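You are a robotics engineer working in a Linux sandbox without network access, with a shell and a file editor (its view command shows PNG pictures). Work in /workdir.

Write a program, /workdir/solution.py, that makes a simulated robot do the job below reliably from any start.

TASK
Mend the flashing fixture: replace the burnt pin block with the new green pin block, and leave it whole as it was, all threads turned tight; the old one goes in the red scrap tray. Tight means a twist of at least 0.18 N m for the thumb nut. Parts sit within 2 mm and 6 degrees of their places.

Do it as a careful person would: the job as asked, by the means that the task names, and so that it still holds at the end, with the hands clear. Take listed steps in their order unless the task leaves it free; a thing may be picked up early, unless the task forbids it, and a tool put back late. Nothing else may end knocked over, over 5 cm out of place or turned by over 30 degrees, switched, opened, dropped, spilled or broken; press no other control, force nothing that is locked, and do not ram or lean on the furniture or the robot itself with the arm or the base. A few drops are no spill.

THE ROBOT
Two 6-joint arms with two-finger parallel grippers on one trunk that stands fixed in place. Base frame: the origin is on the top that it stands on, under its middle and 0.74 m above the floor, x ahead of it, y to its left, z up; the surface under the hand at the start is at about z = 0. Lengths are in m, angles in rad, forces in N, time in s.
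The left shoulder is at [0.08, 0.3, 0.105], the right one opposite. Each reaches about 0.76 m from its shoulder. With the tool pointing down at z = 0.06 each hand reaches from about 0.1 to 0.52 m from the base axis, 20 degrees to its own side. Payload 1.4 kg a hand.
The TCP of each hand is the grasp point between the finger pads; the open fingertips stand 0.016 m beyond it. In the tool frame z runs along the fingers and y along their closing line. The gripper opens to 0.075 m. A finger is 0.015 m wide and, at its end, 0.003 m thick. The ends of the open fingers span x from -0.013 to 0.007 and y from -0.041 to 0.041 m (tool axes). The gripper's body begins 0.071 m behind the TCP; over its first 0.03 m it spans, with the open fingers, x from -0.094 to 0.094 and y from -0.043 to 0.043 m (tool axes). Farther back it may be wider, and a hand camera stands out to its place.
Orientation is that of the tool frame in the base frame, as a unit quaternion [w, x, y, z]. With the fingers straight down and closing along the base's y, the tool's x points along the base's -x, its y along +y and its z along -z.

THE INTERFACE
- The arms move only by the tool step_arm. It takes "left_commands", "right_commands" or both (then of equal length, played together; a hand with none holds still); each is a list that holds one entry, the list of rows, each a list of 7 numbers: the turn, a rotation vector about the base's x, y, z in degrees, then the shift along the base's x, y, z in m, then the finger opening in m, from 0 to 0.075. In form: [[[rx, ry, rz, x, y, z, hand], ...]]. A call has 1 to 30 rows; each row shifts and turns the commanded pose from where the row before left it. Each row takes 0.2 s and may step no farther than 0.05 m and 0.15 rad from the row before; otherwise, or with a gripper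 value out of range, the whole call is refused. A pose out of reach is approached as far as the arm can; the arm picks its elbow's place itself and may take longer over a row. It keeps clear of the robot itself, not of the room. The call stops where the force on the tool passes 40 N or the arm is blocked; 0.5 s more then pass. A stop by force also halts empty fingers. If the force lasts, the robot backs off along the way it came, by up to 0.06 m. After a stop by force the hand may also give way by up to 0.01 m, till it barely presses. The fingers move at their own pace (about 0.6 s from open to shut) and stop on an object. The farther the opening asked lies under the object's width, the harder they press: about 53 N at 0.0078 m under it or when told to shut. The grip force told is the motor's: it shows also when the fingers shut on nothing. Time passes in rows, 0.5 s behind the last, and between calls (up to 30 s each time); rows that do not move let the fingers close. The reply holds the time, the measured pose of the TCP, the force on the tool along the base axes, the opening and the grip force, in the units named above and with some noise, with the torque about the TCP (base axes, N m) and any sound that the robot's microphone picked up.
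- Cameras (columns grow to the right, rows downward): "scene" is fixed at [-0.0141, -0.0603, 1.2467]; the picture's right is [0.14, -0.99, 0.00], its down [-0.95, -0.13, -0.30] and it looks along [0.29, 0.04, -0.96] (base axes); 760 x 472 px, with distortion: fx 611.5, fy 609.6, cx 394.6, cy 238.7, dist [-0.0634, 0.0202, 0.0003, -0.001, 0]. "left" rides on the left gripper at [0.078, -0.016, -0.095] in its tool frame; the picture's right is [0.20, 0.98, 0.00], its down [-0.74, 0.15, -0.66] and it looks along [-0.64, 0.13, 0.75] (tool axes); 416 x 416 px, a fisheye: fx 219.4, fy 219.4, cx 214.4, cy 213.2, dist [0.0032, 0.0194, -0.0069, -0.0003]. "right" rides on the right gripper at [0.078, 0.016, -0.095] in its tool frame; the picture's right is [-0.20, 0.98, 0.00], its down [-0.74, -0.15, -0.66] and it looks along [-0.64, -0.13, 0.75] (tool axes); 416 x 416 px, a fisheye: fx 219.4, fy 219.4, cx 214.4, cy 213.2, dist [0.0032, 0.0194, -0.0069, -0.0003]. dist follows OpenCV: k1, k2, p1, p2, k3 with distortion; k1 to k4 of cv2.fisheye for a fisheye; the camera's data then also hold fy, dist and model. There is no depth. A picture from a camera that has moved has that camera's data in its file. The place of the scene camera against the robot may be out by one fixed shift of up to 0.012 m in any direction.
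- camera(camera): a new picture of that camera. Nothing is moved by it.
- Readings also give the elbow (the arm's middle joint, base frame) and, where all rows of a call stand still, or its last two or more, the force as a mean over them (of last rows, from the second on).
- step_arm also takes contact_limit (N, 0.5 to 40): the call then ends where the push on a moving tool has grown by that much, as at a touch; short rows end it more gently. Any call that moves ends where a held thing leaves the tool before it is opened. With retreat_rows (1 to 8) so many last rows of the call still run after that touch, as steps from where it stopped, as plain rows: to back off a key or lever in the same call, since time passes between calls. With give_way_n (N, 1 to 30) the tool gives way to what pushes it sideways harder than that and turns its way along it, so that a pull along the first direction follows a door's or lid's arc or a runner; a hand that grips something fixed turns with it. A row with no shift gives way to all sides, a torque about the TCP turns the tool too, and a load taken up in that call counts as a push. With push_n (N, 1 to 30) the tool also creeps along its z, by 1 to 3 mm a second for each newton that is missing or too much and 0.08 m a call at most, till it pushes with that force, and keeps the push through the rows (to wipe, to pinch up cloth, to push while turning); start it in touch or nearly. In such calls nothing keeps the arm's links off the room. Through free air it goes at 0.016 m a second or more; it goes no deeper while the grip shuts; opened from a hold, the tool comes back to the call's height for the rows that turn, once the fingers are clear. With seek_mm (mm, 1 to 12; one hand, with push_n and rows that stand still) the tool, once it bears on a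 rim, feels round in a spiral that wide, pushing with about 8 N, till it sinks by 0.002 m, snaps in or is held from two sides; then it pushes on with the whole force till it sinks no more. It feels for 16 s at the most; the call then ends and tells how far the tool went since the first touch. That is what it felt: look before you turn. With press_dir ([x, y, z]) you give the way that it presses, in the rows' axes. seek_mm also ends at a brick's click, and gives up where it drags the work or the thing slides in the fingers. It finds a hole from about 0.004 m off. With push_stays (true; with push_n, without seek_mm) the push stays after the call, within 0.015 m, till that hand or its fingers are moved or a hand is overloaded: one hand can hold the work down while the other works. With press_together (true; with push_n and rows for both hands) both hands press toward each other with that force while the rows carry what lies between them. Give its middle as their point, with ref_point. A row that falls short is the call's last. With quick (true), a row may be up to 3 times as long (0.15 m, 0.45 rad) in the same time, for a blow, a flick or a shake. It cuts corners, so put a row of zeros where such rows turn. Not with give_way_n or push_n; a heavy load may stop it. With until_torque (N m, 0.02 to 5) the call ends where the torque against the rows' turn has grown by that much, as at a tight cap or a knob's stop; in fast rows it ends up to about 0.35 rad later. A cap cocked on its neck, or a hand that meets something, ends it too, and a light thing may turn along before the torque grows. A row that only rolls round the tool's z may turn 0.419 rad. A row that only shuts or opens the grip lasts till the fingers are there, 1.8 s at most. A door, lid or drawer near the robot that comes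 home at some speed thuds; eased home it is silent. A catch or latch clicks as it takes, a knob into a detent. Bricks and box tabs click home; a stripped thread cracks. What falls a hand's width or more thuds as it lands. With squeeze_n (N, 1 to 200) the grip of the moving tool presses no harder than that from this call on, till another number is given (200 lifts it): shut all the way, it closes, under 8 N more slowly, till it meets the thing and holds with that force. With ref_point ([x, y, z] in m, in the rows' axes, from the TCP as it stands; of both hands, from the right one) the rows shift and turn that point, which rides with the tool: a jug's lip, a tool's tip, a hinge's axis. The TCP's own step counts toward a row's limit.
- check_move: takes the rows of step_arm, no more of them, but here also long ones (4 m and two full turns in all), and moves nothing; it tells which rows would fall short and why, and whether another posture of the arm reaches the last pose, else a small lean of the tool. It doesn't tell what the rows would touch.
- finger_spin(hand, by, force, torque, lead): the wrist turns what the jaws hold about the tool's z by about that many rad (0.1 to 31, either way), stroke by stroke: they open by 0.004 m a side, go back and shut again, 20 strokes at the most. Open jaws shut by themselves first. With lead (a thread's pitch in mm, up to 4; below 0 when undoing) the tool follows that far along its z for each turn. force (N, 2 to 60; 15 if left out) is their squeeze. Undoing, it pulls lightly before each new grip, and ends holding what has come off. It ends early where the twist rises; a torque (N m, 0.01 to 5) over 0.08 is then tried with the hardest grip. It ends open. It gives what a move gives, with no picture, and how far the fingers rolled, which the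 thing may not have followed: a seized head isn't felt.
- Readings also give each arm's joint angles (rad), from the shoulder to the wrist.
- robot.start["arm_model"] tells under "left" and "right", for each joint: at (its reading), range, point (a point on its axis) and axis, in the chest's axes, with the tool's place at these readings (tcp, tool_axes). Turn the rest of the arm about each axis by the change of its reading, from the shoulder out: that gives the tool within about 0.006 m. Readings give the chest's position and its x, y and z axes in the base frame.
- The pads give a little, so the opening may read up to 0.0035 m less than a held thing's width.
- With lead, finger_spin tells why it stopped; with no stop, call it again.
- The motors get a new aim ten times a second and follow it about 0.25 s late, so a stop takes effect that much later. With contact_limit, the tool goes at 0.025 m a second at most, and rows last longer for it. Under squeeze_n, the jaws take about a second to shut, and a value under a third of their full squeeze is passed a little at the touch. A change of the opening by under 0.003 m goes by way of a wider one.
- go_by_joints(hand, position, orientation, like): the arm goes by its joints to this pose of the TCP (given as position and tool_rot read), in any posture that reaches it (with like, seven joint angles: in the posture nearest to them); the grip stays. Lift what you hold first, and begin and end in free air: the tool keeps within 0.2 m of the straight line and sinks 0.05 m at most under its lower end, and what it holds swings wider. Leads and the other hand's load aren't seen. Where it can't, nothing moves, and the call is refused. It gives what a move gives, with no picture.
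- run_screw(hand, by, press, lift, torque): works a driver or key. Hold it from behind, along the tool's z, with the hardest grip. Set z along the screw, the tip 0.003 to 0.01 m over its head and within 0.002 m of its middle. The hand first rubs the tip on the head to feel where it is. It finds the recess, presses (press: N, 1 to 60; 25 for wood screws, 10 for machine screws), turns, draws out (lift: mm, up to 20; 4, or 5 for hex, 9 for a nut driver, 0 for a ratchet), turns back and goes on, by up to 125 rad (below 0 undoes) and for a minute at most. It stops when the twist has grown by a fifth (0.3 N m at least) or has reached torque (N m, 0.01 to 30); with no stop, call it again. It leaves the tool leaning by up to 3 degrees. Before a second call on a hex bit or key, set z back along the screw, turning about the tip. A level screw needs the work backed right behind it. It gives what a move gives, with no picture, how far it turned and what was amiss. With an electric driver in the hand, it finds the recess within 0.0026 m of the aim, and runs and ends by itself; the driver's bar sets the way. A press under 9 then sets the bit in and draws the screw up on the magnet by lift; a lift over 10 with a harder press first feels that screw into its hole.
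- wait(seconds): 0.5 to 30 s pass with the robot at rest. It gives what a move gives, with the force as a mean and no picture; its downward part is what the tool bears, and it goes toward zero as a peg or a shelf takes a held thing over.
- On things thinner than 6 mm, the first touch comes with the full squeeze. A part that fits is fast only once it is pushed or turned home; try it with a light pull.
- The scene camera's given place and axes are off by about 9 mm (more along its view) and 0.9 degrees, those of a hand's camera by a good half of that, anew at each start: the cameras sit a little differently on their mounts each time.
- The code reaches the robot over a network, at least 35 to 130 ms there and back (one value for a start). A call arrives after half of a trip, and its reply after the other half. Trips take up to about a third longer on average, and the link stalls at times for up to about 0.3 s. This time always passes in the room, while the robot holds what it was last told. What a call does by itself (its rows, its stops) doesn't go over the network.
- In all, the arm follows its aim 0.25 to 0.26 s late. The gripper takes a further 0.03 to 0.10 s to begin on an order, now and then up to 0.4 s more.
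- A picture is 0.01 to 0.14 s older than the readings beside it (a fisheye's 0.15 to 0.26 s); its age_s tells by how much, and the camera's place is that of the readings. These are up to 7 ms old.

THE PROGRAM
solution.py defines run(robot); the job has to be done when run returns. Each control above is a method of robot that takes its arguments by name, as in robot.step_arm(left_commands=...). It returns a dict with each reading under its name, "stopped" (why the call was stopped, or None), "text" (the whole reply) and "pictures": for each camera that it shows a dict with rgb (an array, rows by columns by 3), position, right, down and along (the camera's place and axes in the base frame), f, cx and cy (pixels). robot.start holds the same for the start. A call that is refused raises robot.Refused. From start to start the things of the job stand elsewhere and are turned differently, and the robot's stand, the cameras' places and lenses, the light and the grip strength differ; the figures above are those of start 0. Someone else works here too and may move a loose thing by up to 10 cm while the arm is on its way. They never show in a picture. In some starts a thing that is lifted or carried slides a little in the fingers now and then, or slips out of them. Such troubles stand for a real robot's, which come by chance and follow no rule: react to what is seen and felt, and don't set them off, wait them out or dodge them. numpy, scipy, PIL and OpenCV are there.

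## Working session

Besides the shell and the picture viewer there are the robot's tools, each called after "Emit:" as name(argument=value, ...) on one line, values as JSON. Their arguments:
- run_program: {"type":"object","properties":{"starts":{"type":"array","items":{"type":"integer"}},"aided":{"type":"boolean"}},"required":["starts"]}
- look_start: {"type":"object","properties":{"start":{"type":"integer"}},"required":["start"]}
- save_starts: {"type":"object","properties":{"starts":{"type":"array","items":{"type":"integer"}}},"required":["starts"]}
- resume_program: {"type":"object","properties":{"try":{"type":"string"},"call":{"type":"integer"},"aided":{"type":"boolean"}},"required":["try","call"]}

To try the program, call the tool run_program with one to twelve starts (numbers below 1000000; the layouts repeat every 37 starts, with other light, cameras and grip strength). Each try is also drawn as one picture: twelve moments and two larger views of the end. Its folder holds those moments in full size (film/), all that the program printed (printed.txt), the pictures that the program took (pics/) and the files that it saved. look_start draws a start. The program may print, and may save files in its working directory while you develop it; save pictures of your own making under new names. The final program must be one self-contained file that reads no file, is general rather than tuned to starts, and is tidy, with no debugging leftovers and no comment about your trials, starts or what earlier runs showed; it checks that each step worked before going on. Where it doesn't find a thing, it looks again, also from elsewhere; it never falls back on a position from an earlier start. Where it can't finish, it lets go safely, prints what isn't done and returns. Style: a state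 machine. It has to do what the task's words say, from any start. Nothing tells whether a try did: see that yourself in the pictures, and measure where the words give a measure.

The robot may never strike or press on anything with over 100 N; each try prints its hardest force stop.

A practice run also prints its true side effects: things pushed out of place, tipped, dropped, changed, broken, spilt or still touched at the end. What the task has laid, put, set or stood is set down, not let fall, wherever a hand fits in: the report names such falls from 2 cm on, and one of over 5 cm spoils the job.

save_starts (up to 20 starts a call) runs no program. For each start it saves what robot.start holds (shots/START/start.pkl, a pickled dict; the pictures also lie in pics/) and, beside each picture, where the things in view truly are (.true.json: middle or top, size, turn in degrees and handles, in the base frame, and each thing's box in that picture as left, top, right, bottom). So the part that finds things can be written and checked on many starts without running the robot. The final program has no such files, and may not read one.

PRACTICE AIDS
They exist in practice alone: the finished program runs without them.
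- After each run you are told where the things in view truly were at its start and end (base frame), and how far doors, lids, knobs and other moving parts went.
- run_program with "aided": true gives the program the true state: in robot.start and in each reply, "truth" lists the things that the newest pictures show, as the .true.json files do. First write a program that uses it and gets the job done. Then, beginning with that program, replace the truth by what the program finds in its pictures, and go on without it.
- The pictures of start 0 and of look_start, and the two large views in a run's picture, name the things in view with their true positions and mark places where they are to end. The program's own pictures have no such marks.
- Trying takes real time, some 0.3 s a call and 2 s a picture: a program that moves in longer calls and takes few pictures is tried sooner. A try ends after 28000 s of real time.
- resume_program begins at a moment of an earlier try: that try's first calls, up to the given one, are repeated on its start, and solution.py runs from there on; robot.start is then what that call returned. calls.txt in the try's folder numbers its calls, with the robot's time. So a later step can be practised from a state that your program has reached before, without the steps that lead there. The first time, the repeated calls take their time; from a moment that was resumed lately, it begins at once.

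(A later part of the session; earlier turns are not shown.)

```bash
cd /workdir; cat dev/src/e_bench.py dev/src/f_plan.py
```

```text
# ---------------------------------------------------------------- the bench

UPRIGHT, ON_SIDE, OVERTURNED = range(3)


class Thing:
    """Something on the bench, and its frame as last seen."""

    def __init__(self, name, shape, period):
        self.name, self.frame, self.seated, self.lie = name, None, False, UPRIGHT
        self.misses = []  # places where a close look did not find it
        self.reshape(shape, period)

    def reshape(self, shape, period):
        self.shape, self.points = shape, shape_points(shape)
        self.period = period * DEG  # the turn after which it looks the same; 0 if it is round
        self.size = np.ptp(self.points, axis=0)
        self.top = self.points[:, 2].max()


# A way to take a part: the tool's frame in the part's, the width there and the opening to come down with.
# Grips that differ only in their lean are of one kind. A makeshift serves only to move it to a free spot.
Grip = namedtuple("Grip", "tool width opening kind makeshift")
Kind = namedtuple("Kind", "place turn")


def grips(places, width, opening, turns, leans=(0,), makeshift=False):
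    """Grips with the fingertips at each of the places, and the tool turned and leaning by these degrees."""
    return [Grip(tool_at(place + UP * FINGER_NEAR * abs(np.sin(lean * DEG)), turn * DEG, lean * DEG)
                 @ pose(-UP * FINGER_REACH), width, opening, Kind(place, turn), makeshift)
            for place in places for turn in turns for lean in leans]


class Part(Thing):
    """A piece of the fixture.

    seat is its foot in the fixture's frame, entry the foot's height where it first meets the fixture.
    """

    def __init__(self, name, shape, period, seat, entry, ways, squeeze=40):
        super().__init__(name, shape, period)
        self.seat, self.entry, self.grips, self.squeeze = pose(seat), entry, ways, squeeze
        self.spot = None  # a place on the mat that is kept free for it
        self.tight = True  # only a nut can be loose


class Nut(Part):
    """A thumb nut. Its seat is where the thread begins; screwed home, its foot is at HOME."""

    HOME, PITCH, WIDTH = 0.059, 0.001, 0.0256

    # The upright nut's frame within that of each way to lie.
    LIES = [np.eye(4), pose((-0.009, 0, WIDTH / 2), rot([0, np.pi / 2, 0])), pose(UP * 0.014, rot([0, np.pi, 0]))]

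    def __init__(self, name, y):
        super().__init__(name, NUT, 0, (0, y, 0.065), STUD_TOP, [])
        self.lay(UPRIGHT)

    def lay(self, lie):
        """Take it to lie this way. If it has tumbled, the grips that lean serve to tip it."""
        self.lie, width = lie, (self.WIDTH, 0.046)
        self.reshape([Turned(solid, self.LIES[lie]) for solid in NUT + [NUT_COLLAR] * (lie == ON_SIDE)],
                     360 * (lie == ON_SIDE))
        if lie == UPRIGHT:
            self.grips = grips([(0, 0, 0.006)], *width, range(0, 360, 30))
        elif lie == ON_SIDE:
            self.grips = (grips([(0, 0, 0.007)], *width, [0], [-37])
                          + grips([(0, 0, 0.008)], *width, (0, 180), makeshift=True))
        else:
            self.grips = (grips([(0, 0, 0.002)], *width, range(0, 360, 90), [-35])
                          + grips([(0, 0, 0.003)], *width, range(0, 360, 30), makeshift=True))

    def tip(self, grip):
        """Take it to lie a quarter turn nearer upright; returns its new frame within the old."""
        change = flat_pose(0, 0, 0, grip.kind.turn * DEG) @ self.LIES[self.lie] @ inv(self.LIES[self.lie - 1])
        self.lay(self.lie - 1)
        return change


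class Bench:
    """What lies where. The fixture as the scene camera sees it anchors all frames."""

    LABEL = np.array([[x, y, 0.015] for x in (-0.0175, -0.0165) for y in np.linspace(-0.0155, -0.0095, 7)])
    TRAY_FLOOR = 0.004
    LEVELS = (0, 0.018, 0.033, 0.04, 0.059)  # the mat and the tops of base, block, plate and bridge
    # How a thing may lie on the mat, in its seat, and elsewhere on the fixture.
    LEVEL, FLAT, TILTED = spread(6, 6, 1.5, 1, 1, 15), spread(2, 2, 0.2, 0.3, 0.3, 15), spread(4, 4, 3, 4, 4, 15)

    def __init__(self):
        block = (90, (0, 0, 0.018), 0.022, grips([(0, 0, 0.0095)], 0.042, 0.062, (0, 90, 180, 270), (0, -10, 10, -20, 20)))
        self.old = Part("burnt pin block", OLD_BLOCK, *block)
        self.new = Part("green pin block", NEW_BLOCK, *block)
        self.plate = Part("nest plate", PLATE, 180, (0, 0, 0.034), STUD_TOP,
                          grips([(0, 0, 0.0008)], 0.05, 0.07, (90, 270), (0, -6, 6))
                          + grips([(x, 0, 0.0008) for x in (-0.021, 0.021)], 0.008, 0.024, (90, 270), makeshift=True))
        self.board = Part("reference board", BOARD, 360, (0, 0, 0.037), 0.04,
                          grips([(-0.003, 0, 0.0037)], 0.023, 0.05, (90, 270), (0, -4, 4)), squeeze=20)
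        self.bridge = Part("red bridge", BRIDGE, 180, (0, 0, 0.04), STUD_TOP,
                           grips([(0, 0, 0.008)], 0.022, 0.042, (90, 270), (0, -8, 8))
                           + grips([(0, y, 0.008) for y in (-0.05, 0.05)], 0.022, 0.034, (90, 270), makeshift=True))
        self.nuts = [Nut("left thumb nut", STUD_Y), Nut("right thumb nut", -STUD_Y)]
        self.base, self.tray = Thing("base", BASE, 180), Thing("scrap tray", TRAY, 90)
        self.stack = [self.plate, self.board, self.bridge, *self.nuts]  # over the pin block, from the bottom up
        self.scrapped = self.label_read = False
        self.bare = np.zeros(BENCH_CELLS.shape[:2], bool)

    def seat_of(self, part):
        return self.base.frame @ part.seat

    def goals(self, part):
        """The frames that the part may end in; none while it lies tumbled."""
        if part.lie != UPRIGHT:
            return []
        frame = raised(self.tray.frame, self.TRAY_FLOOR) if part is self.old else self.seat_of(part)
        turns = range(0, 360, 30) if part is self.old or part in self.nuts else [0]
        return [frame @ flat_pose(0, 0, 0, turn * DEG) for turn in turns]

    def due(self):
        """The parts that still need work, in order: down to the burnt block, then up again."""
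        if self.old.seated or self.at_seat(self.old, self.old.frame):
            return [part for part in self.stack[::-1] if self.on_fixture(part.frame)] + [self.old]
        return [self.old] * (not self.scrapped) + [part for part in (self.new, *self.stack)
                                                   if not (part.seated and part.tight)]

    def things(self, *but):
        """All that is known to lie about, as (shape, frame)."""
        return [(thing.shape, thing.frame) for thing in (self.base, self.old, self.new, self.tray, *self.stack)
                if thing.frame is not None and thing not in but]

    def landmarks(self):
        return [self.base] + [part for part in (self.plate, self.bridge) if part.seated]

    def on_fixture(self, frame):
        return (np.abs(apply(inv(self.base.frame), frame[:3, 3])[:2]) < BASE[0].hi[:2]).all()

    def at_seat(self, part, frame):
        """Whether the part, at this frame, lies in its seat or very near it."""
        return norm(gap(frame, self.seat_of(part))[:3]) < 0.008

    def headroom(self, part, frame):
        """How far the part has to be lifted from this frame to come clear."""
        return max(0.012, (part.entry + 0.004 - frame[2, 3]) * self.on_fixture(frame))

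    # Finding things in pictures

    def find_fixture(self, picture):
        """Place the assembled fixture; tells whether it was found."""
        places = {part: flat_pose(*part.seat[:2, 3], Nut.HOME if part in self.nuts else part.seat[2, 3])
                  for part in (self.old, *self.stack)}
        parts = [(BASE, np.eye(4))] + [(part.shape, places[part]) for part in (self.plate, self.bridge, *self.nuts)]
        found = [search(picture, flat_pose(*middle[:2]), parts, 0.024, np.arange(-9, 10, 3) * DEG, grain=0.003)
                 for middle in blobs(picture, "red", 0.055, 8e-4, 6e-3)]
        score, frame = max(found, key=lambda x: x[0], default=(0, None))
        if score < 0.45:
            return False
        fit = Fit(picture, lambda step: inv(picture.camera) @ moved(frame, step),
                  spread(5, 5, 0.01, 0.01, 0.01, 3), parts, reaches=(3, 2, 2))
        self.base.frame = levelled(moved(frame, fit.step), 0)
        for part, place in places.items():
            part.frame, part.seated = self.base.frame @ place, True
        return True

    def fit(self, picture, thing, frame, prior):
        """How well the picture shows the thing near this frame, from 0 to 1, and its frame there."""
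        parts, others = [(thing.shape, np.eye(4))], self.things(thing) + picture.carried

        def guess():
            yaws = np.arange(-9, 10, 3) * DEG if thing.period else [0]
            return gap(search(picture, frame, parts, 0.012, yaws, others)[1], frame)

        fit = best_fit(picture, lambda step: inv(picture.camera) @ moved(frame, step), prior, parts,
                       [(shape, inv(frame) @ at) for shape, at in others], guess)
        return fit.quality * (fit.count >= 20), moved(frame, fit.step)

    def discover(self, picture, thing, level=0.0):
        """Where the thing seems to lie, on the mat or on this level of the fixture; or None."""
        parts, others = [(thing.shape, np.eye(4))], self.things(thing) + picture.carried
        mark = thing.shape[0]
        area = np.prod(np.ptp(mark.samples[0], axis=0)[:2])
        grain = 0.002 if area < 0.0015 else 0.003
        yaws = np.arange(-thing.period / 2, thing.period / 2 + 1e-6, 3.2 * grain / norm(thing.size[:2]))
        last = 0.0 if thing.frame is None else yaw_of(thing.frame)
        farthest = self.base.frame[0, 3] + (0.14 if thing is self.plate else 0.19)  # the wood behind is tan too
        frames = [flat_pose(*middle[:2], level, last)
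                  for middle in blobs(picture, mark.hue, level + 0.7 * thing.top, 0.2 * area, 3 * area, others)]
        found = [search(picture, frame, parts, 0.012 + 0.12 * thing.size.max(), yaws, others, grain)
                 for frame in frames
                 if (self.on_fixture(frame) if level else frame[0, 3] < farthest)]

        def credible(frame):
            eye, points = picture.camera[:3, 3], apply(frame, thing.points)
            shown = picture.sees(picture.where(points)) & ~hidden(eye, points + unit(eye - points) * 0.003, others)
            return (shown.mean() > 0.6 and norm(frame[:3, 3] - eye) < 1.7 * eye[2]
                    and (thing is self.tray or clearance(points.mean(0)[None], others) > 0.003)
                    and all(norm(miss[:2] - frame[:2, 3]) > 0.015 for miss in thing.misses))

        return next((frame for score, frame in sorted(found, key=lambda x: -x[0]) if score > 0.45 and credible(frame)),
                    None)

    def best_place(self, picture, thing):
        """How well and where a loose thing shows: about where it was, or else anywhere."""
        def best_of(frames):
            return max((self.fit(picture, thing, frame, self.TILTED if frame[2, 3] > 0.01 or thing.lie else self.LEVEL)
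                        for frame in frames if frame is not None), key=lambda x: x[0], default=(0, None))

        quality, frame = best_of(self.resting(thing))
        if isinstance(thing, Part) and quality and norm(gap(frame, self.seat_of(thing))[:2]) < 0.006:
            flat, seated = self.fit(picture, thing, levelled(frame, thing.seat[2, 3]), self.FLAT)
            if flat > min(quality - 0.1, 0.75):
                quality, frame = flat, seated
        if quality < 0.85:
            levels = self.LEVELS if thing.frame is not None and thing.frame[2, 3] > 0.01 else [0]
            better, elsewhere = best_of(self.discover(picture, thing, level) for level in levels)
            if better > max(quality + 0.1, 0.68):
                quality, frame = better, elsewhere
                self.label_read &= thing is not self.new
        return quality, frame

    def locate(self, picture, thing):
        """Update where and how a loose thing lies; tells whether it shows."""
        quality, frame = self.best_place(picture, thing)
        if thing in self.nuts and quality < 0.75:
            lie = thing.lie
            thing.lay(UPRIGHT if lie == ON_SIDE else ON_SIDE)
            better, other = self.best_place(picture, thing)
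            if better > max(quality + 0.15, 0.7):
                quality, frame = better, other
            else:
                thing.lay(lie)
        if quality < 0.6:
            return False
        thing.frame = frame if frame[2, 3] > 0.01 else levelled(frame, self.floor(thing, frame))
        if thing is self.new and not self.label_read and norm(picture.camera[:3, 3] - frame[:3, 3]) < 0.22:
            self.read_label(picture)
        if thing is self.old:
            self.scrapped = thing.frame[2, 3] == self.TRAY_FLOOR
        return True

    def floor(self, thing, frame):
        """The height of the tray's floor if the thing lies over it, else that of the mat."""
        if thing is self.tray or self.tray.frame is None:
            return 0.0
        return self.TRAY_FLOOR * (np.abs(apply(inv(self.tray.frame), frame[:3, 3])[:2]) < 0.04).all()

    def resting(self, thing):
        """Frames in which the thing may have come to rest from where it last was."""
        frame = thing.frame
        if frame is None:
            return []
        if thing is self.tray or not self.on_fixture(frame):
            return [levelled(frame, self.floor(thing, frame))]
        seat = levelled(frame, thing.seat[2, 3])
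        if norm(gap(seat, self.seat_of(thing))[:2]) > 0.006:
            return [frame]
        return [seat, frame] + [levelled(frame, STUD_SHOULDER)] * (thing is self.plate)

    def shows_seated(self, pictures, part):
        """Whether the pictures agree that the part lies in its seat; one that stands high seems to shift."""
        fits = [self.fit(picture, part, self.seat_of(part), self.FLAT) for picture in pictures]
        offs = np.array([gap(frame, self.seat_of(part)) for _, frame in fits])
        off = offs.mean(0)
        return (all(picture.oriented and quality > 0.6 for picture, (quality, _) in zip(pictures, fits))
                and norm(np.ptp(offs[:, :2], axis=0)) < 0.0016
                and norm(off[:2]) < 0.002 and (abs(off[5]) < 4 * DEG or not part.period))

    def read_label(self, picture):
        """Turn the green block's frame so that its label lies where the seated block's belongs."""
        frames = [self.new.frame @ flat_pose(0, 0, 0, k * np.pi / 2) for k in range(4)]
        pixels = picture.where(np.array([apply(turned, self.LABEL) for turned in frames]))
        colours = sample(picture.image, pixels).mean(1)
        whiteness = np.where(picture.sees(pixels).all(1), colours[:, 0] / (colours[:, 1] + 0.05), np.nan)
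        shown = np.sort(whiteness[~np.isnan(whiteness)])
        if len(shown) >= 3 and shown[-1] > shown[-2] + 0.12:
            self.new.frame, self.label_read = frames[np.nanargmax(whiteness)], True

    # Room on the mat

    def note_mat(self, picture):
        seen, bare = bare_cells(picture, self.things())
        self.bare[seen] = bare[seen]

    def note_strays(self, picture):
        """Mark where something has come to lie on the mat."""
        self.bare &= ~coloured_cells(picture, self.things() + picture.carried)

    def room(self, part):
        """For each cell, how far it lies from all that is in the part's way."""
        taken = self.things(part) + [(other.shape, other.spot) for other in self.stack
                                     if other.spot is not None and other is not part]
        free = cv2.morphologyEx(self.bare.astype(np.uint8), cv2.MORPH_CLOSE, np.ones((2, 2)))
        for shape, frame in taken:
            corners = (apply(frame, shape_points(shape)) - BENCH_CELLS[0, 0])[:, 1::-1] / CELL
            cv2.fillConvexPoly(free, cv2.convexHull(np.round(corners).astype(np.int32)), 0)
        free[BENCH_CELLS[..., 0] < 0.1] = 0
        return cv2.distanceTransform(free, cv2.DIST_L2, 5) * CELL

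    @staticmethod
    def room_at(room, points, places, yaw):
        """The least room round these points of a part at each of the places."""
        points = places[:, None] + apply(flat_pose(0, 0, 0, yaw), points)
        return sample(room, (points - BENCH_CELLS[0, 0])[..., 1::-1] / CELL).min(1)

    def is_free(self, part, spot):
        return self.room_at(self.room(part), part.points, spot[None, :3, 3], yaw_of(spot))[0] > 0.01

    def free_spots(self, part, grip):
        """Frames on bare mat with room for the part and for the hand in this grip, the handiest first."""
        hand = apply(grip.tool, hand_points(grip.opening))
        points = np.vstack([part.points[::3], hand[(hand[:, 2] < 0.012) & (norm(hand[:, :2]) > 0.07)]])
        middle, room, places = self.base.frame[:3, 3], self.room(part), BENCH_CELLS[::7, ::7].reshape(-1, 3)
        places = places[norm(places - middle) < 0.27]
        spots = []
        for turn in np.arange(-180, 180, 30) * DEG:
            yaw = yaw_of(self.base.frame) + turn
            margin = self.room_at(room, points, places, yaw)
            cost = (norm(places - middle) + 8 * np.maximum(0.026 - margin, 0) + 0.015 * abs(turn)
                    + 0.5 * np.maximum(places[:, 0] - middle[0], 0))
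            spots += [(cost[k], *places[k, :2], yaw) for k in np.flatnonzero(margin > 0.014)]
        return [flat_pose(x, y, 0, yaw) for _, x, y, yaw in sorted(spots)]

    def overreach(self, points):
        """How far the points go behind the mat, where the card leans, or towards the robot's own frame."""
        behind = points[:, 0] - self.base.frame[0, 3] - 0.13 - 0.7 * points[:, 2]
        return max(0.0, behind.max(), 0.065 - points[:, 0].min(), 0.088 - norm(points[:, None, :2] - POSTS).min())


# ---------------------------------------------------------------- planning

Hold = namedtuple("Hold", "effort arm grip")


class Planner:
    """Chooses arms, grips, parking spots and routes."""

    def __init__(self, bench, arms):
        self.bench, self.arms = bench, arms
        self.failures = Counter()  # by part, arm and kind of grip, where the part now lies
        self.bad_spots = []  # where a part could not be put down

    def effort(self, arm, grip, part, frame):
        """How awkward it is to hold the part like this at that frame; infinite if it cannot be done."""
        bench, tool, seated = self.bench, frame @ grip.tool, self.bench.at_seat(part, frame)
        across = -arm.side * tool[1, 3]  # towards the other arm
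        if across > 0.11 or (seated and grip.makeshift):
            return np.inf
        slack = arm.slack(raised(tool, bench.headroom(part, frame)))
        if slack < -2 * DEG or arm.slack(tool) < DEG:
            return np.inf
        points = apply(tool, hand_points(grip.opening))
        room = 0.012 if seated else min(clearance(points, bench.things(part)), 0.012)
        if room < 0.002:
            return np.inf
        lean = 0 if grip.makeshift or part.lie != UPRIGHT else tilt_of(tool[:3, :3] @ DOWN)
        return (np.exp(1 - slack / (4 * DEG)) + lean / (15 * DEG) + 0.012 / room - 1
                + 100 * bench.overreach(points) + 20 * max(across - 0.07, 0))

    def holds(self, part, frames):
        """Each arm and grip with its least effort over these frames; without frames any proper grip will do."""
        return [Hold(min((self.effort(arm, grip, part, frame) for frame in frames),
                         default=np.inf if grip.makeshift else 0), arm, grip)
                for arm in self.arms for grip in part.grips]

    @staticmethod
    def easiest(holds):
        return sorted((hold for hold in holds if hold.effort < np.inf), key=lambda hold: hold.effort)

    def choose_hold(self, part, to_goal):
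        """How to take the part: with a grip that also serves at its goal if there is one."""
        here = self.holds(part, [part.frame])
        there = self.holds(part, self.bench.goals(part)) if to_goal else here
        relay = 3 + min(b.effort for b in there)
        whole = [a._replace(effort=a.effort + (relay if a.grip.makeshift else min(b.effort, relay))
                            + 2.5 * self.failures[part, a.arm, a.grip.kind]) for a, b in zip(here, there)]
        for hold in self.easiest(whole):
            if hold.arm.clears_body(part.frame @ hold.grip.tool):
                return hold
        raise Trouble(f"no hand can take the {part.name} to where it has to go")

    def choose_goal(self, arm, grip, part):
        """The goal frame for the part in this grip, or None if it had better be taken afresh."""
        goals = self.bench.goals(part)
        efforts = [self.effort(arm, grip, part, goal) for goal in goals]
        least = min(efforts, default=np.inf)
        if least < 4 or least < 4 + min(hold.effort for hold in self.holds(part, goals)):
            return goals[np.argmin(efforts)]
        return None

    def choose_spot(self, arm, grip, part):
        """A free spot where this grip can put the part down, and from which it can be taken on."""
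        onward = self.easiest(self.holds(part, self.bench.goals(part)))[:6]
        kept = [part.spot] if part.spot is not None and self.bench.is_free(part, part.spot) else []
        best = (np.inf, None)
        for spot in (kept + self.bench.free_spots(part, grip))[:1500]:
            effort = self.effort(arm, grip, part, spot)
            if effort < best[0] and all(norm(gap(spot, bad)[:2]) > 0.025 for bad in self.bad_spots):
                effort += min((hold.effort - onward[0].effort + self.effort(hold.arm, hold.grip, part, spot)
                               for hold in onward), default=np.inf)
                best = min(best, (effort, spot), key=lambda x: x[0])
            if best[0] < 1.5:
                break
        if best[1] is None:
            raise Trouble(f"there is no room to put the {part.name} down")
        return best[1]

    def spinner(self, nut):
        """The arm that best reaches the nut through a whole stroke."""
        place = (self.bench.seat_of(nut) @ nut.grips[0].tool)[:3, 3]
        return max(self.arms, key=lambda arm: arm.slack(tool_at(place, arm.chain.bearing(place))))

    def route(self, arm, goal):
        """Tool frames from where the arm is to the goal: up, across as low as is clear, and down."""
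        start, others = arm.tool(), self.bench.things()
        points = hand_points(max(arm.opening, float(arm.read("opening"))))
        if arm.load:
            points = np.vstack([points, apply(arm.hold, arm.load.points)])
        for height in np.arange(max(start[2, 3], goal[2, 3]), 0.2, 0.008):
            over = [raised(frame, height - frame[2, 3]) for frame in (start, goal)]
            across = arm.path(*over)
            swept = np.vstack([apply(frame, points) for frame in across])
            if swept[:, 2].min() > 0.033 and clearance(swept[swept[:, 2] < 0.1], others) > 0.014:
                return arm.path(start, over[0])[1:] + across[1:] + arm.path(over[1], goal)[1:]
        raise Trouble(f"the {arm.hand} arm has no clear way")
```

```bash
cd /workdir/dev; cat lg.py lv.py | head -60; python lg.py 027_start54 360 388 | cut -c1-230; python lg.py 027_start54 213 223 | cut -c1-230
```

```text
import pickle,sys,glob,numpy as np
np.set_printoptions(precision=1,suppress=True,linewidth=220)
run=sorted(glob.glob(f'/workdir/runs/{sys.argv[1]}*'))[0]; log=pickle.load(open(run+'/log.pkl','rb')); a,b=int(sys.argv[2]),int(sys.argv[3]); off=int(sys.argv[4]) if len(sys.argv)>4 else 0
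for i in range(a-off,min(b+1-off,len(log))):
    n,k,r=log[i]
    if n in('camera','check_move'): print(i+off,n); continue
    h=k.get('hand') or ('left' if 'left_commands' in k else 'right'); rows=np.array(k.get(h+'_commands',[[[0]*7]])[0])
    o={x:v for x,v in k.items() if 'commands' not in x and x!='hand'}
    print(i+off,n[:4],h[0],len(rows),rows[:,3:6].sum(0)*1000,rows[:,:3].sum(0),round(rows[-1,6],3),o or '','->',f"{r['time_s']:.1f}",np.array(r[h+'_position'])*1000,'F',np.array(r[h+'_wrist_force']),'op',r[h+'_opening'],r['stopped'] or '',r.get('fingers rolled',''),r.get('sound',''))
"""lv.py RUN cols scale l,t,r,b calls... : bearings as fitted in the run"""
from lib import *
from harness import load_log
run=sorted(glob.glob(f'/workdir/runs/{sys.argv[1]}*'))[0]; log=load_log(run); looks=pickle.load(open(run+'/looks.pkl','rb'))
cols=int(sys.argv[2]); S=float(sys.argv[3]); l,t,r,b=[int(int(x)*S) for x in sys.argv[4].split(',')]; want=[]
for a in sys.argv[5:]:
    x=list(map(int,a.split('-'))); want+=range(x[0],x[-1]+1)
ims=[]
for L in looks:
    if L['n'] in want:
        n,k,rep=log[L['n']]; p=Picture(rep['pictures'][k['camera']]); f=type('F',(),dict(pixels=L['pixels'],met=L['met'])) if L['pixels'] is not None else None
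        im=draw(p,[f],S)[t:b,l:r].copy(); cv2.putText(im,str(L['n']),(3,14),0,.5,(255,255,0),1); ims.append(im); s=np.sqrt(np.diag(L['doubt']))
        print(L['n'],L['hand'][0],f"q{L['quality']:.2f}/{L['count']}",'step',L['step'][:3]*1000,L['step'][3:]/DEG,'sig',s[:3]*1000,'z',round(L['tool'][2,3]*1000,1))
sheet(ims,cols)
360 step l 5 [-0.4 -1.  30.2] [-0.3 -0.4 -0.1] 0.059  -> 685.0 [294.5  30.8  80.5] F [ 0.  -0.5 -1.2] op 0.0591   
361 camera
362 check_move
363 step l 13 [ -70.7 -126.8  -17.5] [ 1.2  1.2 -1.9] 0.05  -> 688.8 [221.8 -90.1  65.1] F [ 0.3 -0.2 -0.4] op 0.0498   
364 camera
365 step l 7 [  1.9  -3.2 -32.9] [-0.4  0.1  0.9] 0.05  -> 691.1 [225.1 -96.   35.1] F [-0.4 -0.3  0.4] op 0.0498   
366 camera
367 step l 7 [-1.2  0.2 -2.4] [-0.1  0.8  2.2] 0.05  -> 693.4 [226.1 -95.5  31. ] F [-1.   3.4  0.2] op 0.0498   
368 step l 7 [-1.3 -0.2  1. ] [-0.1  0.3 -0.1] 0.05  -> 695.5 [225.2 -95.   31.6] F [-0.1  0.1  1.4] op 0.0498   
369 step l 7 [-0.8 -0.5  0.6] [-0.1  0.2 -0.1] 0.05  -> 697.5 [223.  -93.9  28.9] F [ 0.9 -2.4  0.7] op 0.0498   
370 step l 8 [ 0.5 -1.1  2.3] [-0.2 -0.1 -0.2] 0.05  -> 699.7 [224.4 -95.3  31.5] F [ 0.8 -3.1  0.2] op 0.0498   
371 step l 3 [ 0.  -0.1 -8.4] [ 0. -0. -0.] 0.05  -> 700.9 [224.1 -95.6  23.9] F [ 0.7 -2.7  2.3] op 0.0498   
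372 camera
373 step l 7 [-0.6 -1.1  1.3] [-0.1 -0.2 -1.8] 0.05  -> 703.3 [223.1 -97.   26.3] F [ 0.  -2.8  1.2] op 0.0498   
374 step l 7 [ 0.2  0.2 -0.7] [ 0.   0.1 -0.2] 0.05  -> 705.2 [224.1 -97.2  27.5] F [ 0.8 -1.4 -0.1] op 0.0498   
375 step l 6 [-0.4  0.3 -1.4] [0.1 0.  0.1] 0.05  -> 707.0 [223.2 -96.   24.6] F [ 0.8 -2.2  1.1] op 0.0498   
376 step l 7 [ 0.2 -0.4  0.3] [-0.1 -0.   0.1] 0.05  -> 709.0 [223.4 -97.9  26.1] F [ 1.2 -0.9  0.8] op 0.0498   
377 step l 7 [  0.   -0.  -10.8] [ 0. -0. -0.] 0.05 {'contact_limit': 4} -> 711.1 [223.1 -97.4  19.7] F [-0.5 -0.7  2.1] op 0.0498 stopped in row 7 (left hand): the force on the tool changed by as much as was asked; the commanded 
378 step l 4 [ 0.   0.  -5.3] [ 0. -0.  0.] 0.05 {'contact_limit': 4} -> 712.4 [223.1 -97.3  19.7] F [-1.4  1.  -0.2] op 0.0498 stopped in row 4 (left hand): the force on the tool changed by as much as was asked; the commanded pos
379 step l 3 [-0.   0.   4.5] [-0.  0.  0.] 0.05  -> 713.5 [223.9 -98.1  23.7] F [-0.1  2.  -1. ] op 0.0498   
380 step l 7 [-0.4  1.4  0.5] [0.4 0.3 0.1] 0.05  -> 715.5 [222.5 -94.   23.6] F [ 2.2 -1.8  1.4] op 0.0498   
381 step l 7 [ 0.6 -1.6  0.4] [-0.3 -0.1  0.1] 0.05  -> 717.5 [223.3 -97.3  28.4] F [-0.8  0.5  0.1] op 0.0498   
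382 step l 6 [ 0.1  0.4 -2.5] [-0.   0.   0.1] 0.05  -> 719.3 [223.4 -95.5  23.7] F [ 0.  -1.1  0.8] op 0.0498   
383 step l 7 [ 0.1 -0.7  0.3] [-0.2 -0.   0.1] 0.05  -> 721.3 [223.9 -96.7  25.8] F [-0.7 -0.1  0.1] op 0.0498   
384 step l 6 [0. 0. 0.] [0. 0. 0.] 0.0 {'squeeze_n': 20} -> 725.1 [222.3 -95.7  22.4] F [-0.6  0.9  0.8] op 0.0073   
385 step l 3 [0. 0. 0.] [0. 0. 0.] 0.05  -> 726.5 [223.  -95.5  22.4] F [ 0.4  1.  -1.3] op 0.0502   
386 step l 3 [0. 0. 0.] [0. 0. 0.] 0.05  -> 727.7 [223.  -95.6  22.4] F [-0.2  0.3  0.4] op 0.0502   
387 step l 5 [-0.6  1.3 23. ] [-0.   0.2 -0. ] 0.05  -> 729.3 [223.3 -97.1  42.5] F [-0.4 -0.2 -1.2] op 0.0502   
388 camera
213 camera
214 step l 14 [ -67.3 -123.3  -14.3] [0.4 1.2 0.6] 0.0  -> 456.0 [221.3 -91.6  52.1] F [ 0.6 -0.1 -1. ] op 0.0228   
215 camera
216 step l 5 [  0.2  -3.  -25.1] [-0.1  0.   0.1] 0.0  -> 458.1 [221.1 -94.4  30.5] F [-0.2 -0.6  0.3] op 0.0228   
217 step l 11 [  0.1   0.1 -18.1] [-0. -0. -0.] 0.0 {'contact_limit': 4} -> 460.3 [222.5 -95.3  23.5] F [-0.2 -0.7  3.6] op 0.0228 stopped in row 8 (left hand): the force on the tool changed by as much as was asked; the commanded 
218 step l 7 [  0.    0.  -10.9] [ 0.  0. -0.] 0.0 {'contact_limit': 4} -> 461.7 [223.1 -96.   24.2] F [-1.4  2.3 -0.5] op 0.0228 stopped in row 4 (left hand): the force on the tool changed by as much as was asked; the commanded p
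219 step l 1 [0.  0.  1.2] [0. 0. 0.] 0.0  -> 462.5 [223.1 -97.   25. ] F [-0.7  3.3 -0.4] op 0.0228   
220 step l 3 [0. 0. 0.] [0. 0. 0.] 0.032  -> 463.8 [223.5 -97.4  25.1] F [-1.6  3.6 -0.4] op 0.0317   
221 step l 7 [ 1.4 -2.5 39.8] [-0.1 -0.2 -0.7] 0.032  -> 465.8 [ 225.5 -100.5   64. ] F [-1.5  3.4 -2.1] op 0.0317   
222 camera
223 check_move
```

```bash
cd /workdir; grep -n -i "board\|seat off" runs/027_start1/trace.txt | cut -c1-200 | tail -30; tail -22 runs/027_start1/trace.txt | cut -c1-200
```

```text
18:[194] pick l reference board 444s/40s [300.0, 40.0, 41.0] y-90.0 t0
19:[211] grasp l reference board 449s/11s [301.0, 39.0, 51.0] y-90.0 t1
21:[214] park l reference board 462s/27s [209.0, -90.0, 4.0] y-91.0 t0
22:[222] check l reference board 462s/2s [209.0, -90.0, 4.0] y-91.0 t0
37:    [315] seat off [0.42 0.18] 0.1 q0.75 [ 0.12 -0.41] 0.2 q0.94 True
48:    [357] seat off [ 0.29 -0.14] -0.2 q1.00 True
51:[359] pick r reference board 706s/39s [152.0, -133.0, 4.0] y-88.0 t0
52:[376] grasp r reference board 721s/18s [153.0, -131.0, 15.0] y-80.0 t0
54:[384] seat r reference board 755s/52s [301.0, 41.0, 41.0] y-82.0 t3
55:    [410] seat off [0.72 1.27] -3.3 q0.85 [1.1  0.98] 4.9 q0.93 True
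56:[406] verify r reference board 761s/9s [301.0, 41.0, 41.0] y-82.0 t3
61:    [447] seat off [-0.08  0.11] -0.1 q0.98 True
67:    [472] seat off [-0.27  0.05] -0.0 q0.97 True
76:    [583] seat off [ 0.13 -0.53] -0.0 q0.94 True
[445] verify l red bridge 823s/3s [300.0, 40.0, 50.0] y-90.0 t1
[448] pick l left thumb nut 842s/19s [180.0, 146.0, 7.0] y-62.0 t0 [267.0, -87.0, 7.0] y-62.0 t0
[458] grasp l left thumb nut 846s/7s [182.0, 144.0, 17.0] y-62.0 t0 [267.0, -87.0, 7.0] y-62.0 t0
    [467] lower True z-expected -2.7 xy [-1.45  1.  ]
[461] seat l left thumb nut 859s/23s [300.0, 96.0, 72.0] y-1.0 t0 [267.0, -87.0, 7.0] y-62.0 t0
    [472] seat off [-0.27  0.05] -0.0 q0.97 True
[470] verify l left thumb nut 861s/3s [300.0, 96.0, 72.0] y-1.0 t0 [267.0, -87.0, 7.0] y-62.0 t0
[472] screw l left thumb nut 1026s/196s [300.0, 96.0, 66.0] y-3.0 t0 [267.0, -87.0, 7.0] y-62.0 t0
[538] tighten l left thumb nut 1047s/31s [300.0, 96.0, 66.0] y-32.0 t0 [267.0, -87.0, 7.0] y-62.0 t0
    nut 59.5/58.9
[553] pick r right thumb nut 1075s/27s [300.0, 96.0, 66.0] y-32.0 t0 [267.0, -87.0, 7.0] y-62.0 t0
[566] grasp r right thumb nut 1079s/6s [300.0, 96.0, 66.0] y-32.0 t0 [268.0, -85.0, 16.0] y-62.0 t0
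    [578] lower True z-expected -2.2 xy [-0.45 -0.62]
[569] seat r right thumb nut 1099s/32s [300.0, 96.0, 66.0] y-32.0 t0 [300.0, -16.0, 72.0] y88.0 t0
    [583] seat off [ 0.13 -0.53] -0.0 q0.94 True
[581] verify r right thumb nut 1101s/3s [300.0, 96.0, 66.0] y-32.0 t0 [300.0, -16.0, 72.0] y88.0 t0
[583] screw r right thumb nut 1214s/143s [300.0, 96.0, 66.0] y-32.0 t0 [300.0, -16.0, 66.0] y117.0 t0
[620] tighten r right thumb nut 1246s/53s [300.0, 96.0, 66.0] y-32.0 t0 [300.0, -16.0, 66.0] y-53.0 t0
    nut 59.1/58.9
[641] inspect r burnt pin block 1249s/7s [321.0, -157.0, 13.0] y31.0 t0
Done: the green pin block is fitted, both nuts are tight and the burnt block is in the tray.
[644] finish r burnt pin block 1255s/4s [321.0, -157.0, 13.0] y31.0 t0
```

```bash
cd /workdir/dev; python lg.py 027_start1 360 414 | cut -c1-200; sed -n 49,60p ../runs/027_start1/trace.txt | cut -c1-200; cat lib.py; cat devrun.py
```

```text
360 step r 21 [-205.4  200.3  -66.1] [-0.5 -0.3 89.2] 0.05  -> 677.2 [204.4 -94.2  64.3] F [-0.4 -0.3  0.9] op 0.0499   
361 camera
362 step r 7 [  1.7   3.1 -34.3] [ 0.2 -0.2  0.1] 0.05  -> 679.4 [206.4 -90.6  30.3] F [-0.2 -0.4  1.5] op 0.0499   
363 camera
364 step r 20 [-59.2 -44.7   0.6] [-0.4  0.2  3.6] 0.05  -> 686.9 [ 150.6 -134.4   28.2] F [ 1.1  1.6 -0.4] op 0.0499   
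365 step r 8 [-3.2 -0.1  1.5] [-0.9  0.4 -0.8] 0.05  -> 689.1 [ 145.9 -136.1   31.2] F [0.7 0.1 0.9] op 0.0499   
366 step r 7 [ 0.9  1.  -0.9] [ 0.2 -0.1  0. ] 0.05  -> 691.0 [ 147.1 -134.6   30.1] F [ 0.7 -1.4  1.7] op 0.0499   
367 step r 3 [ 0.   0.  -8.3] [ 0. -0. -0.] 0.05  -> 692.2 [ 147.1 -135.1   22.1] F [-0.7  0.4  1.1] op 0.0499   
368 camera
369 step r 7 [ 0.5  0.9 -0.6] [ 0.1  0.  -0.9] 0.05  -> 694.5 [ 147.6 -134.6   21.7] F [-0.3 -0.2  0.5] op 0.0499   
370 step r 7 [  0.   -0.  -10.7] [ 0. -0. -0.] 0.05 {'contact_limit': 4} -> 696.0 [ 147.  -135.3   16.4] F [-1.  -1.4  1.7] op 0.0497 stopped in row 5 (right hand): the force on the tool changed by as
371 step r 4 [ 0.   0.  -5.7] [0. 0. 0.] 0.05 {'contact_limit': 4} -> 697.1 [ 146.9 -135.3   16.4] F [-0.6 -1.1  1.6] op 0.0499 stopped in row 3 (right hand): the force on the tool changed by as much 
372 step r 3 [-0.   0.   4.5] [-0.  0.  0.] 0.05  -> 698.3 [ 148.1 -133.5   19.3] F [ 0.3  0.8 -0.2] op 0.0499   
373 step r 7 [-0.5 -0.7  1.6] [-0.3  0.1 -0.5] 0.05  -> 700.3 [ 146.5 -135.7   24.4] F [ 0.1 -0.7  0.7] op 0.0499   
374 step r 6 [ 0.6  0.9 -2.1] [0.1 0.  0. ] 0.05  -> 702.0 [ 147.  -134.6   22.7] F [ 0.  -0.2  0.9] op 0.0499   
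375 step r 6 [ 0.3  0.2 -1.1] [-0.   0.   0.1] 0.05  -> 703.8 [ 147.3 -134.9   21.6] F [ 0.4 -1.1  0.2] op 0.0499   
376 step r 7 [ 0.2  0.4 -0.4] [ 0.  -0.   0.2] 0.05  -> 705.8 [ 147.8 -133.9   20.5] F [ 1.2 -0.5  1.4] op 0.0499   
377 step r 6 [0. 0. 0.] [0. 0. 0.] 0.0 {'squeeze_n': 20} -> 708.7 [ 148.  -134.5   19.2] F [ 0.2  1.6 -0.3] op 0.0337   
378 step r 3 [0. 0. 0.] [0. 0. 0.] 0.05  -> 710.0 [ 147.9 -134.5   19.2] F [-1.1 -0.9  0.4] op 0.0497   
379 step r 7 [-0.   0.   1.5] [-0.  0. -0.] 0.05  -> 712.0 [ 147.3 -134.3   22.1] F [0.2 0.4 1.3] op 0.0497   
380 step r 7 [ 0.4 -0.1 -0.8] [-0.   0.1 -0.1] 0.05  -> 714.0 [ 147.6 -134.4   21.9] F [-0.5  0.3  1.1] op 0.0497   
381 step r 7 [ 0.2 -0.1 -0.7] [-0.   0.1 -0.1] 0.05  -> 716.0 [ 148.1 -134.1   21.5] F [-0.5  0.   1.9] op 0.0497   
382 step r 6 [0. 0. 0.] [0. 0. 0.] 0.0 {'squeeze_n': 20} -> 719.7 [ 147.9 -134.7   20.6] F [-0.5 -1.5  0.6] op 0.0232   
383 step r 4 [-0.  -0.3 11.9] [-0.1 -0.1  0. ] 0.0 {'contact_limit': 14} -> 721.1 [ 148.6 -133.7   31.8] F [-0.3  0.1 -0.8] op 0.0232   
384 camera
385 step r 17 [150.6 171.8  43.9] [-1.1 -0.1 -0.8] 0.0  -> 725.5 [297.4  39.8  76.6] F [-2.  -2.9 -0.7] op 0.0234   
386 camera
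387 step r 4 [  0.5  -1.3 -10.6] [ 1.1 -0.1 -0.1] 0.0  -> 727.1 [297.9  35.9  63.6] F [2.1 2.8 0.3] op 0.0234   
388 step r 8 [ 1.2 -0.1  2.3] [ 0.3 -0.1  0.9] 0.0  -> 729.2 [299.9  36.5  66.6] F [2.  2.5 0.4] op 0.0234   
389 step r 7 [-0.5 -0.4 -0.4] [-0.   0.  -0.2] 0.0  -> 731.2 [299.6  35.4  66.5] F [2.  2.4 0.6] op 0.0232   
390 step r 7 [-0.3  0.2 -0.4] [-0.   0.  -0.2] 0.0  -> 733.2 [299.4  35.4  65.6] F [1.6 3.9 1. ] op 0.0232   
391 camera
392 step r 7 [-0.5  1.9  0.8] [-0.1 -0.  -0.2] 0.0  -> 735.5 [299.1  38.   69.3] F [ 0.5 -1.1  0.9] op 0.0232   
393 step r 6 [-0.1 -0.4 -1.8] [-0.2  0.2 -0.2] 0.0  -> 737.4 [299.3  36.9  66.4] F [-0.5 -2.2  0.1] op 0.0232   
394 camera
395 step r 7 [-0.9  1.   0.3] [ 0.1  0.2 -0.3] 0.0  -> 739.8 [298.2  37.4  69.3] F [-0.3  0.3  0.5] op 0.0232   
396 step r 6 [ 0.1  0.3 -1.6] [ 0.1  0.1 -0.2] 0.0  -> 741.5 [298.8  37.1  66.7] F [0.3 0.8 0.5] op 0.0232   
397 step r 7 [-0.2  0.5 -0. ] [ 0.1 -0.1  0.1] 0.0  -> 743.5 [299.1  37.6  66.2] F [ 1.1  1.9 -0.4] op 0.0232   
398 step r 7 [-0.4  0.2  0.3] [ 0.1 -0.1  0.1] 0.0  -> 745.5 [298.   37.6  64.6] F [2.5 3.3 0.6] op 0.0232   
399 camera
400 step r 8 [-0.3  0.2  2.1] [ 0.2 -0.2  0.1] 0.0  -> 748.2 [297.5  37.3  66.6] F [2.9 3.3 0.8] op 0.0232   
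401 camera
402 step r 9 [ -0.1   0.2 -15.2] [-0.4  0.   0. ] 0.0 {'contact_limit': 4} -> 750.8 [297.5  37.9  60.5] F [0.7 0.6 0.3] op 0.0232 stopped in row 7 (right hand): the force on the tool changed by as muc
403 step r 6 [ 0.  0. -9.] [-0.  0. -0.] 0.0 {'contact_limit': 4} -> 751.9 [297.9  38.3  60.4] F [-1.6 -1.  -0.7] op 0.0232 stopped in row 3 (right hand): the force on the tool changed by as much as w
404 camera
405 step r 1 [0.  0.  1.2] [0. 0. 0.] 0.0  -> 753.3 [297.5  37.8  60. ] F [-0.3 -1.9 -0.1] op 0.0232   
406 step r 3 [0. 0. 0.] [0. 0. 0.] 0.032  -> 754.6 [297.2  37.8  59.7] F [1.3 1.9 0.8] op 0.0322   
407 step r 5 [-0.3 -0.5 27.9] [ 0.5 -0.2 -0. ] 0.032  -> 756.3 [298.3  38.6  87.3] F [-0.1 -0.8 -1.2] op 0.0322   
408 camera
409 step r 20 [ 3.4  0.7 12.1] [  -1.8    3.8 -100. ] 0.032  -> 761.0 [299.2  38.5  99.5] F [2.1 2.6 1.5] op 0.0322   
410 camera
411 check_move
412 step r 22 [ 108.3 -332.2   29.1] [ 2.  -2.4  9.2] 0.032  -> 767.0 [ 408.8 -293.6  131.3] F [-1.4  0.7 -1.9] op 0.0322   
413 step l 24 [-145.2  -95.4  -60.1] [   2.9    0.  -120.6] 0.042  -> 772.5 [263.4 204.6  71.8] F [-0.3  0.1  0.9] op 0.0418   
414 camera
[355] verify l nest plate 667s/3s [300.0, 40.0, 37.0] y-90.0 t0
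    [371] lower True z-expected -1.8 xy [-0.65 -1.05]
[359] pick r reference board 706s/39s [152.0, -133.0, 4.0] y-88.0 t0
[376] grasp r reference board 721s/18s [153.0, -131.0, 15.0] y-80.0 t0
    [403] lower True z-expected -1.1 xy [0.37 0.27]
[384] seat r reference board 755s/52s [301.0, 41.0, 41.0] y-82.0 t3
    [410] seat off [0.72 1.27] -3.3 q0.85 [1.1  0.98] 4.9 q0.93 True
[406] verify r reference board 761s/9s [301.0, 41.0, 41.0] y-82.0 t3
[412] pick l red bridge 788s/25s [264.0, 205.0, 10.0] y-120.0 t0
[424] grasp l red bridge 792s/6s [266.0, 203.0, 20.0] y-120.0 t0
    [442] lower True z-expected -1.6 xy [-0.09  1.33]
[427] seat l red bridge 822s/46s [300.0, 40.0, 50.0] y-90.0 t1
import glob,pickle,sys,time,json
from PIL import Image
SRC=''.join(open(f).read() for f in sorted(glob.glob('/workdir/dev/src/*.py')))
open('/tmp/built.py','w').write(SRC)
exec(compile(SRC,'/tmp/built.py','exec'))
np.set_printoptions(precision=2,suppress=True,linewidth=200)
def draw(pic,fits,S=2):
    im=cv2.resize(pic.rgb,None,fx=S,fy=S,interpolation=cv2.INTER_CUBIC)
    for f in fits:
        if hasattr(f,'pixels'):
            for p,g in zip(f.pixels,f.met): cv2.circle(im,tuple(np.round((p+.5)*S-.5).astype(int).tolist()),1,(0,255,0) if g else (255,0,255),-1)
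    return im
def truths(i):
    d={}
    for c in('scene','left','right'):
        for x in json.load(open(f'/workdir/shots/{i}/pics/000_{c}.true.json'))['things']:
            if 'centre' in x: d[x['name']]=x
    return d
def topview(pic,frame,half,z,res=.0001):
    """base +x up, base +y left"""
    t=np.arange(half,-half,-res); g=np.stack(np.meshgrid(t,t,[z],indexing='ij'),-1)[:,:,0]
    px=pic.where(apply(frame,g)).astype(np.float32)
    im=cv2.remap(pic.rgb,px[...,0],px[...,1],cv2.INTER_CUBIC)
    return im
def grid(im,half,step=.005):
    im=im.copy(); n=len(im)
    for v in np.arange(-20,21)*step:
        k=int(round((half-v)/(2*half)*n))
        if 0<=k<n: im[k,::6]=im[::6,k]=(255,0,0) if abs(v)<1e-9 else (0,255,255)
    return im
def sheet(ims,cols,out='/workdir/v/a.png'):
    h=max(i.shape[0] for i in ims); w=max(i.shape[1] for i in ims); W=np.zeros((h*((len(ims)+cols-1)//cols),w*cols,3),np.uint8)
    for k,i in enumerate(ims): W[h*(k//cols):h*(k//cols)+i.shape[0],w*(k%cols):w*(k%cols)+i.shape[1]]=i
    Image.fromarray(W).save(out)
"""Development runner: traces the states, logs all calls, dumps the state at each transition."""
import sys,os,pickle,time,json,traceback
sys.path.insert(0,'/workdir/dev')
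import numpy as np
import lib
from lib import *
from harness import Logged
CFG=json.load(open('/workdir/dev/cfg.json')) if os.path.exists('/workdir/dev/cfg.json') else {}
def tstr(r,name):
    if 'nut' in name: name='thumb nut'
    t=r.truth(name) or []
    return ' '.join(f"{(np.array(x['centre'])*1000).round(1).tolist()} y{x['yaw']} t{x['tilt']}" for x in t)
def hooks(r,N):
    V=CFG.get('verbose')
    r.looks=[]
    tb=Arm.take_bearings
    def take(self,p,parts,others=(),least=.55):
        cam=p.camera; f=tb(self,p,parts,others,least)
        r.looks.append(dict(n=N(),hand=self.hand,before=cam,camera=p.camera,mount=self.mount,opening=float(self.read('opening')),parts=parts,others=others,quality=f.quality,count=f.count,step=f.step,pixels=getattr(f,'pixels',None),met=getattr(f,'met',None),hold=self.hold if self.load else None,load=self.load and self.load.name,tool=self.tool(),doubt=self.tool_doubt()))
        return f
    Arm.take_bearings=take
    lo=Arm.lower
    def lower(self,tool,expected,**k):
        x=lo(self,tool,expected,**k); print(f'    [{N()}] lower {x} z-expected {(self.tool()[2,3]-expected)*1000:.1f} xy {gap(self.tool(),tool)[:2]*1000}'); return x
    Arm.lower=lower
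    nh=Job.nut_height
    def nut_height(self,nut):
        h=nh(self,nut); r.nh.append(f'{h*1000:.1f}/{nut.frame[2,3]*1000:.1f}'); return h
    Job.nut_height=nut_height; r.nh=[]
    ss=Bench.shows_seated
    def shows_seated(self,pictures,part):
        x=ss(self,pictures,part); o=[]
        for picture in pictures:
            q,f=self.fit(picture,part,self.seat_of(part),self.FLAT); off=gap(f,self.seat_of(part)); o.append(f'{off[:2]*1000} {off[5]/DEG:.1f} q{q:.2f}')
        print(f'    [{N()}] seat off',*o,x); return x
    Bench.shows_seated=shows_seated
def go(robot):
    out=sys.stdout; sys.stdout=open('trace.txt','w',buffering=1)
    try: go2(robot)
    except Exception: traceback.print_exc(file=sys.stdout); raise
    finally:
        sys.stdout.close(); sys.stdout=out
        print(*[l[:110] for l in open('trace.txt') if not l.startswith(('[',' '))][-7:],sep='')
def go2(robot):
    r=Logged(robot); n0=0; hooks(r,lambda:n0+len(r.log)-1)
    os.makedirs('st',exist_ok=True)
    try:
        if CFG.get('resume'):
            job,name,n0=r.load(CFG['resume']); name=CFG.get('state') or name; state=getattr(job,name)
            if CFG.get('exec'): exec(CFG['exec'])
        else:
            job=Job(r); state=job.begin
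        while state:
            n=n0+len(r.log)-1; t=time.time(); name=state.__name__
            r.dump((job,name,n),f'st/{n:04d}_{name}.pkl')
            state=job.advance(state)
            p=job.part
            if name not in('choose','deliver'):
                print(f"[{n}] {name} {job.arm.hand[0]} {p.name if p else ''} {job.link.reply.get('time_s',0):.0f}s/{time.time()-t:.0f}s",tstr(r,p.name) if p else '',flush=True)
            if r.nh: print('    nut',*r.nh); r.nh.clear()
            if CFG.get('exp') and name=='allot': __import__(CFG['exp']).go(job,r); break
            if CFG.get('stop') and eval(CFG['stop']): break
    finally:
        r.save(); pickle.dump(r.looks,open('looks.pkl','wb'))
```

```bash
cd /workdir/dev; python lv.py 027_start54 3 2 60,100,360,380 364 366 372 388 222 213
```

```text
213 l q0.99/319 step [ 0.17 -0.22 -0.58] [-0.11 -0.48  0.08] sig [0.2  0.24 0.27] z 68.4
222 l q0.81/164 step [-1.23 -1.91  0.  ] [-0.31 -0.15 -0.13] sig [0.39 0.37 0.65] z 62.2
222 l q0.93/80 step [-0.04 -0.03 -0.27] [ 0.11 -0.03 -0.03] sig [0.29 0.32 0.44] z 61.9
364 l q0.82/189 step [-1.26  2.66 -1.8 ] [ 0.31 -0.1  -0.04] sig [0.39 0.44 0.67] z 63.6
364 l q0.95/80 step [-0.03 -0.05 -0.23] [ 0.11 -0.03 -0.02] sig [0.29 0.36 0.45] z 63.4
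366 l q0.89/150 step [ 0.06 -1.71  0.05] [ 0.01 -0.15 -0.24] sig [0.33 0.28 0.52] z 33.6
366 l q0.94/80 step [-0.02  0.01 -0.14] [ 0.07 -0.01 -0.02] sig [0.19 0.19 0.33] z 33.5
372 l q0.87/144 step [ 0.22  0.85 -0.69] [-0.06 -0.02  0.  ] sig [0.32 0.26 0.47] z 21.6
372 l q0.95/80 step [-0.05  0.07 -0.24] [ 0.14 -0.03 -0.04] sig [0.18 0.17 0.32] z 21.3
388 l q0.88/156 step [ 0.69 -0.3  -0.86] [-0.13 -0.06  0.04] sig [0.34 0.29 0.51] z 39.3
```

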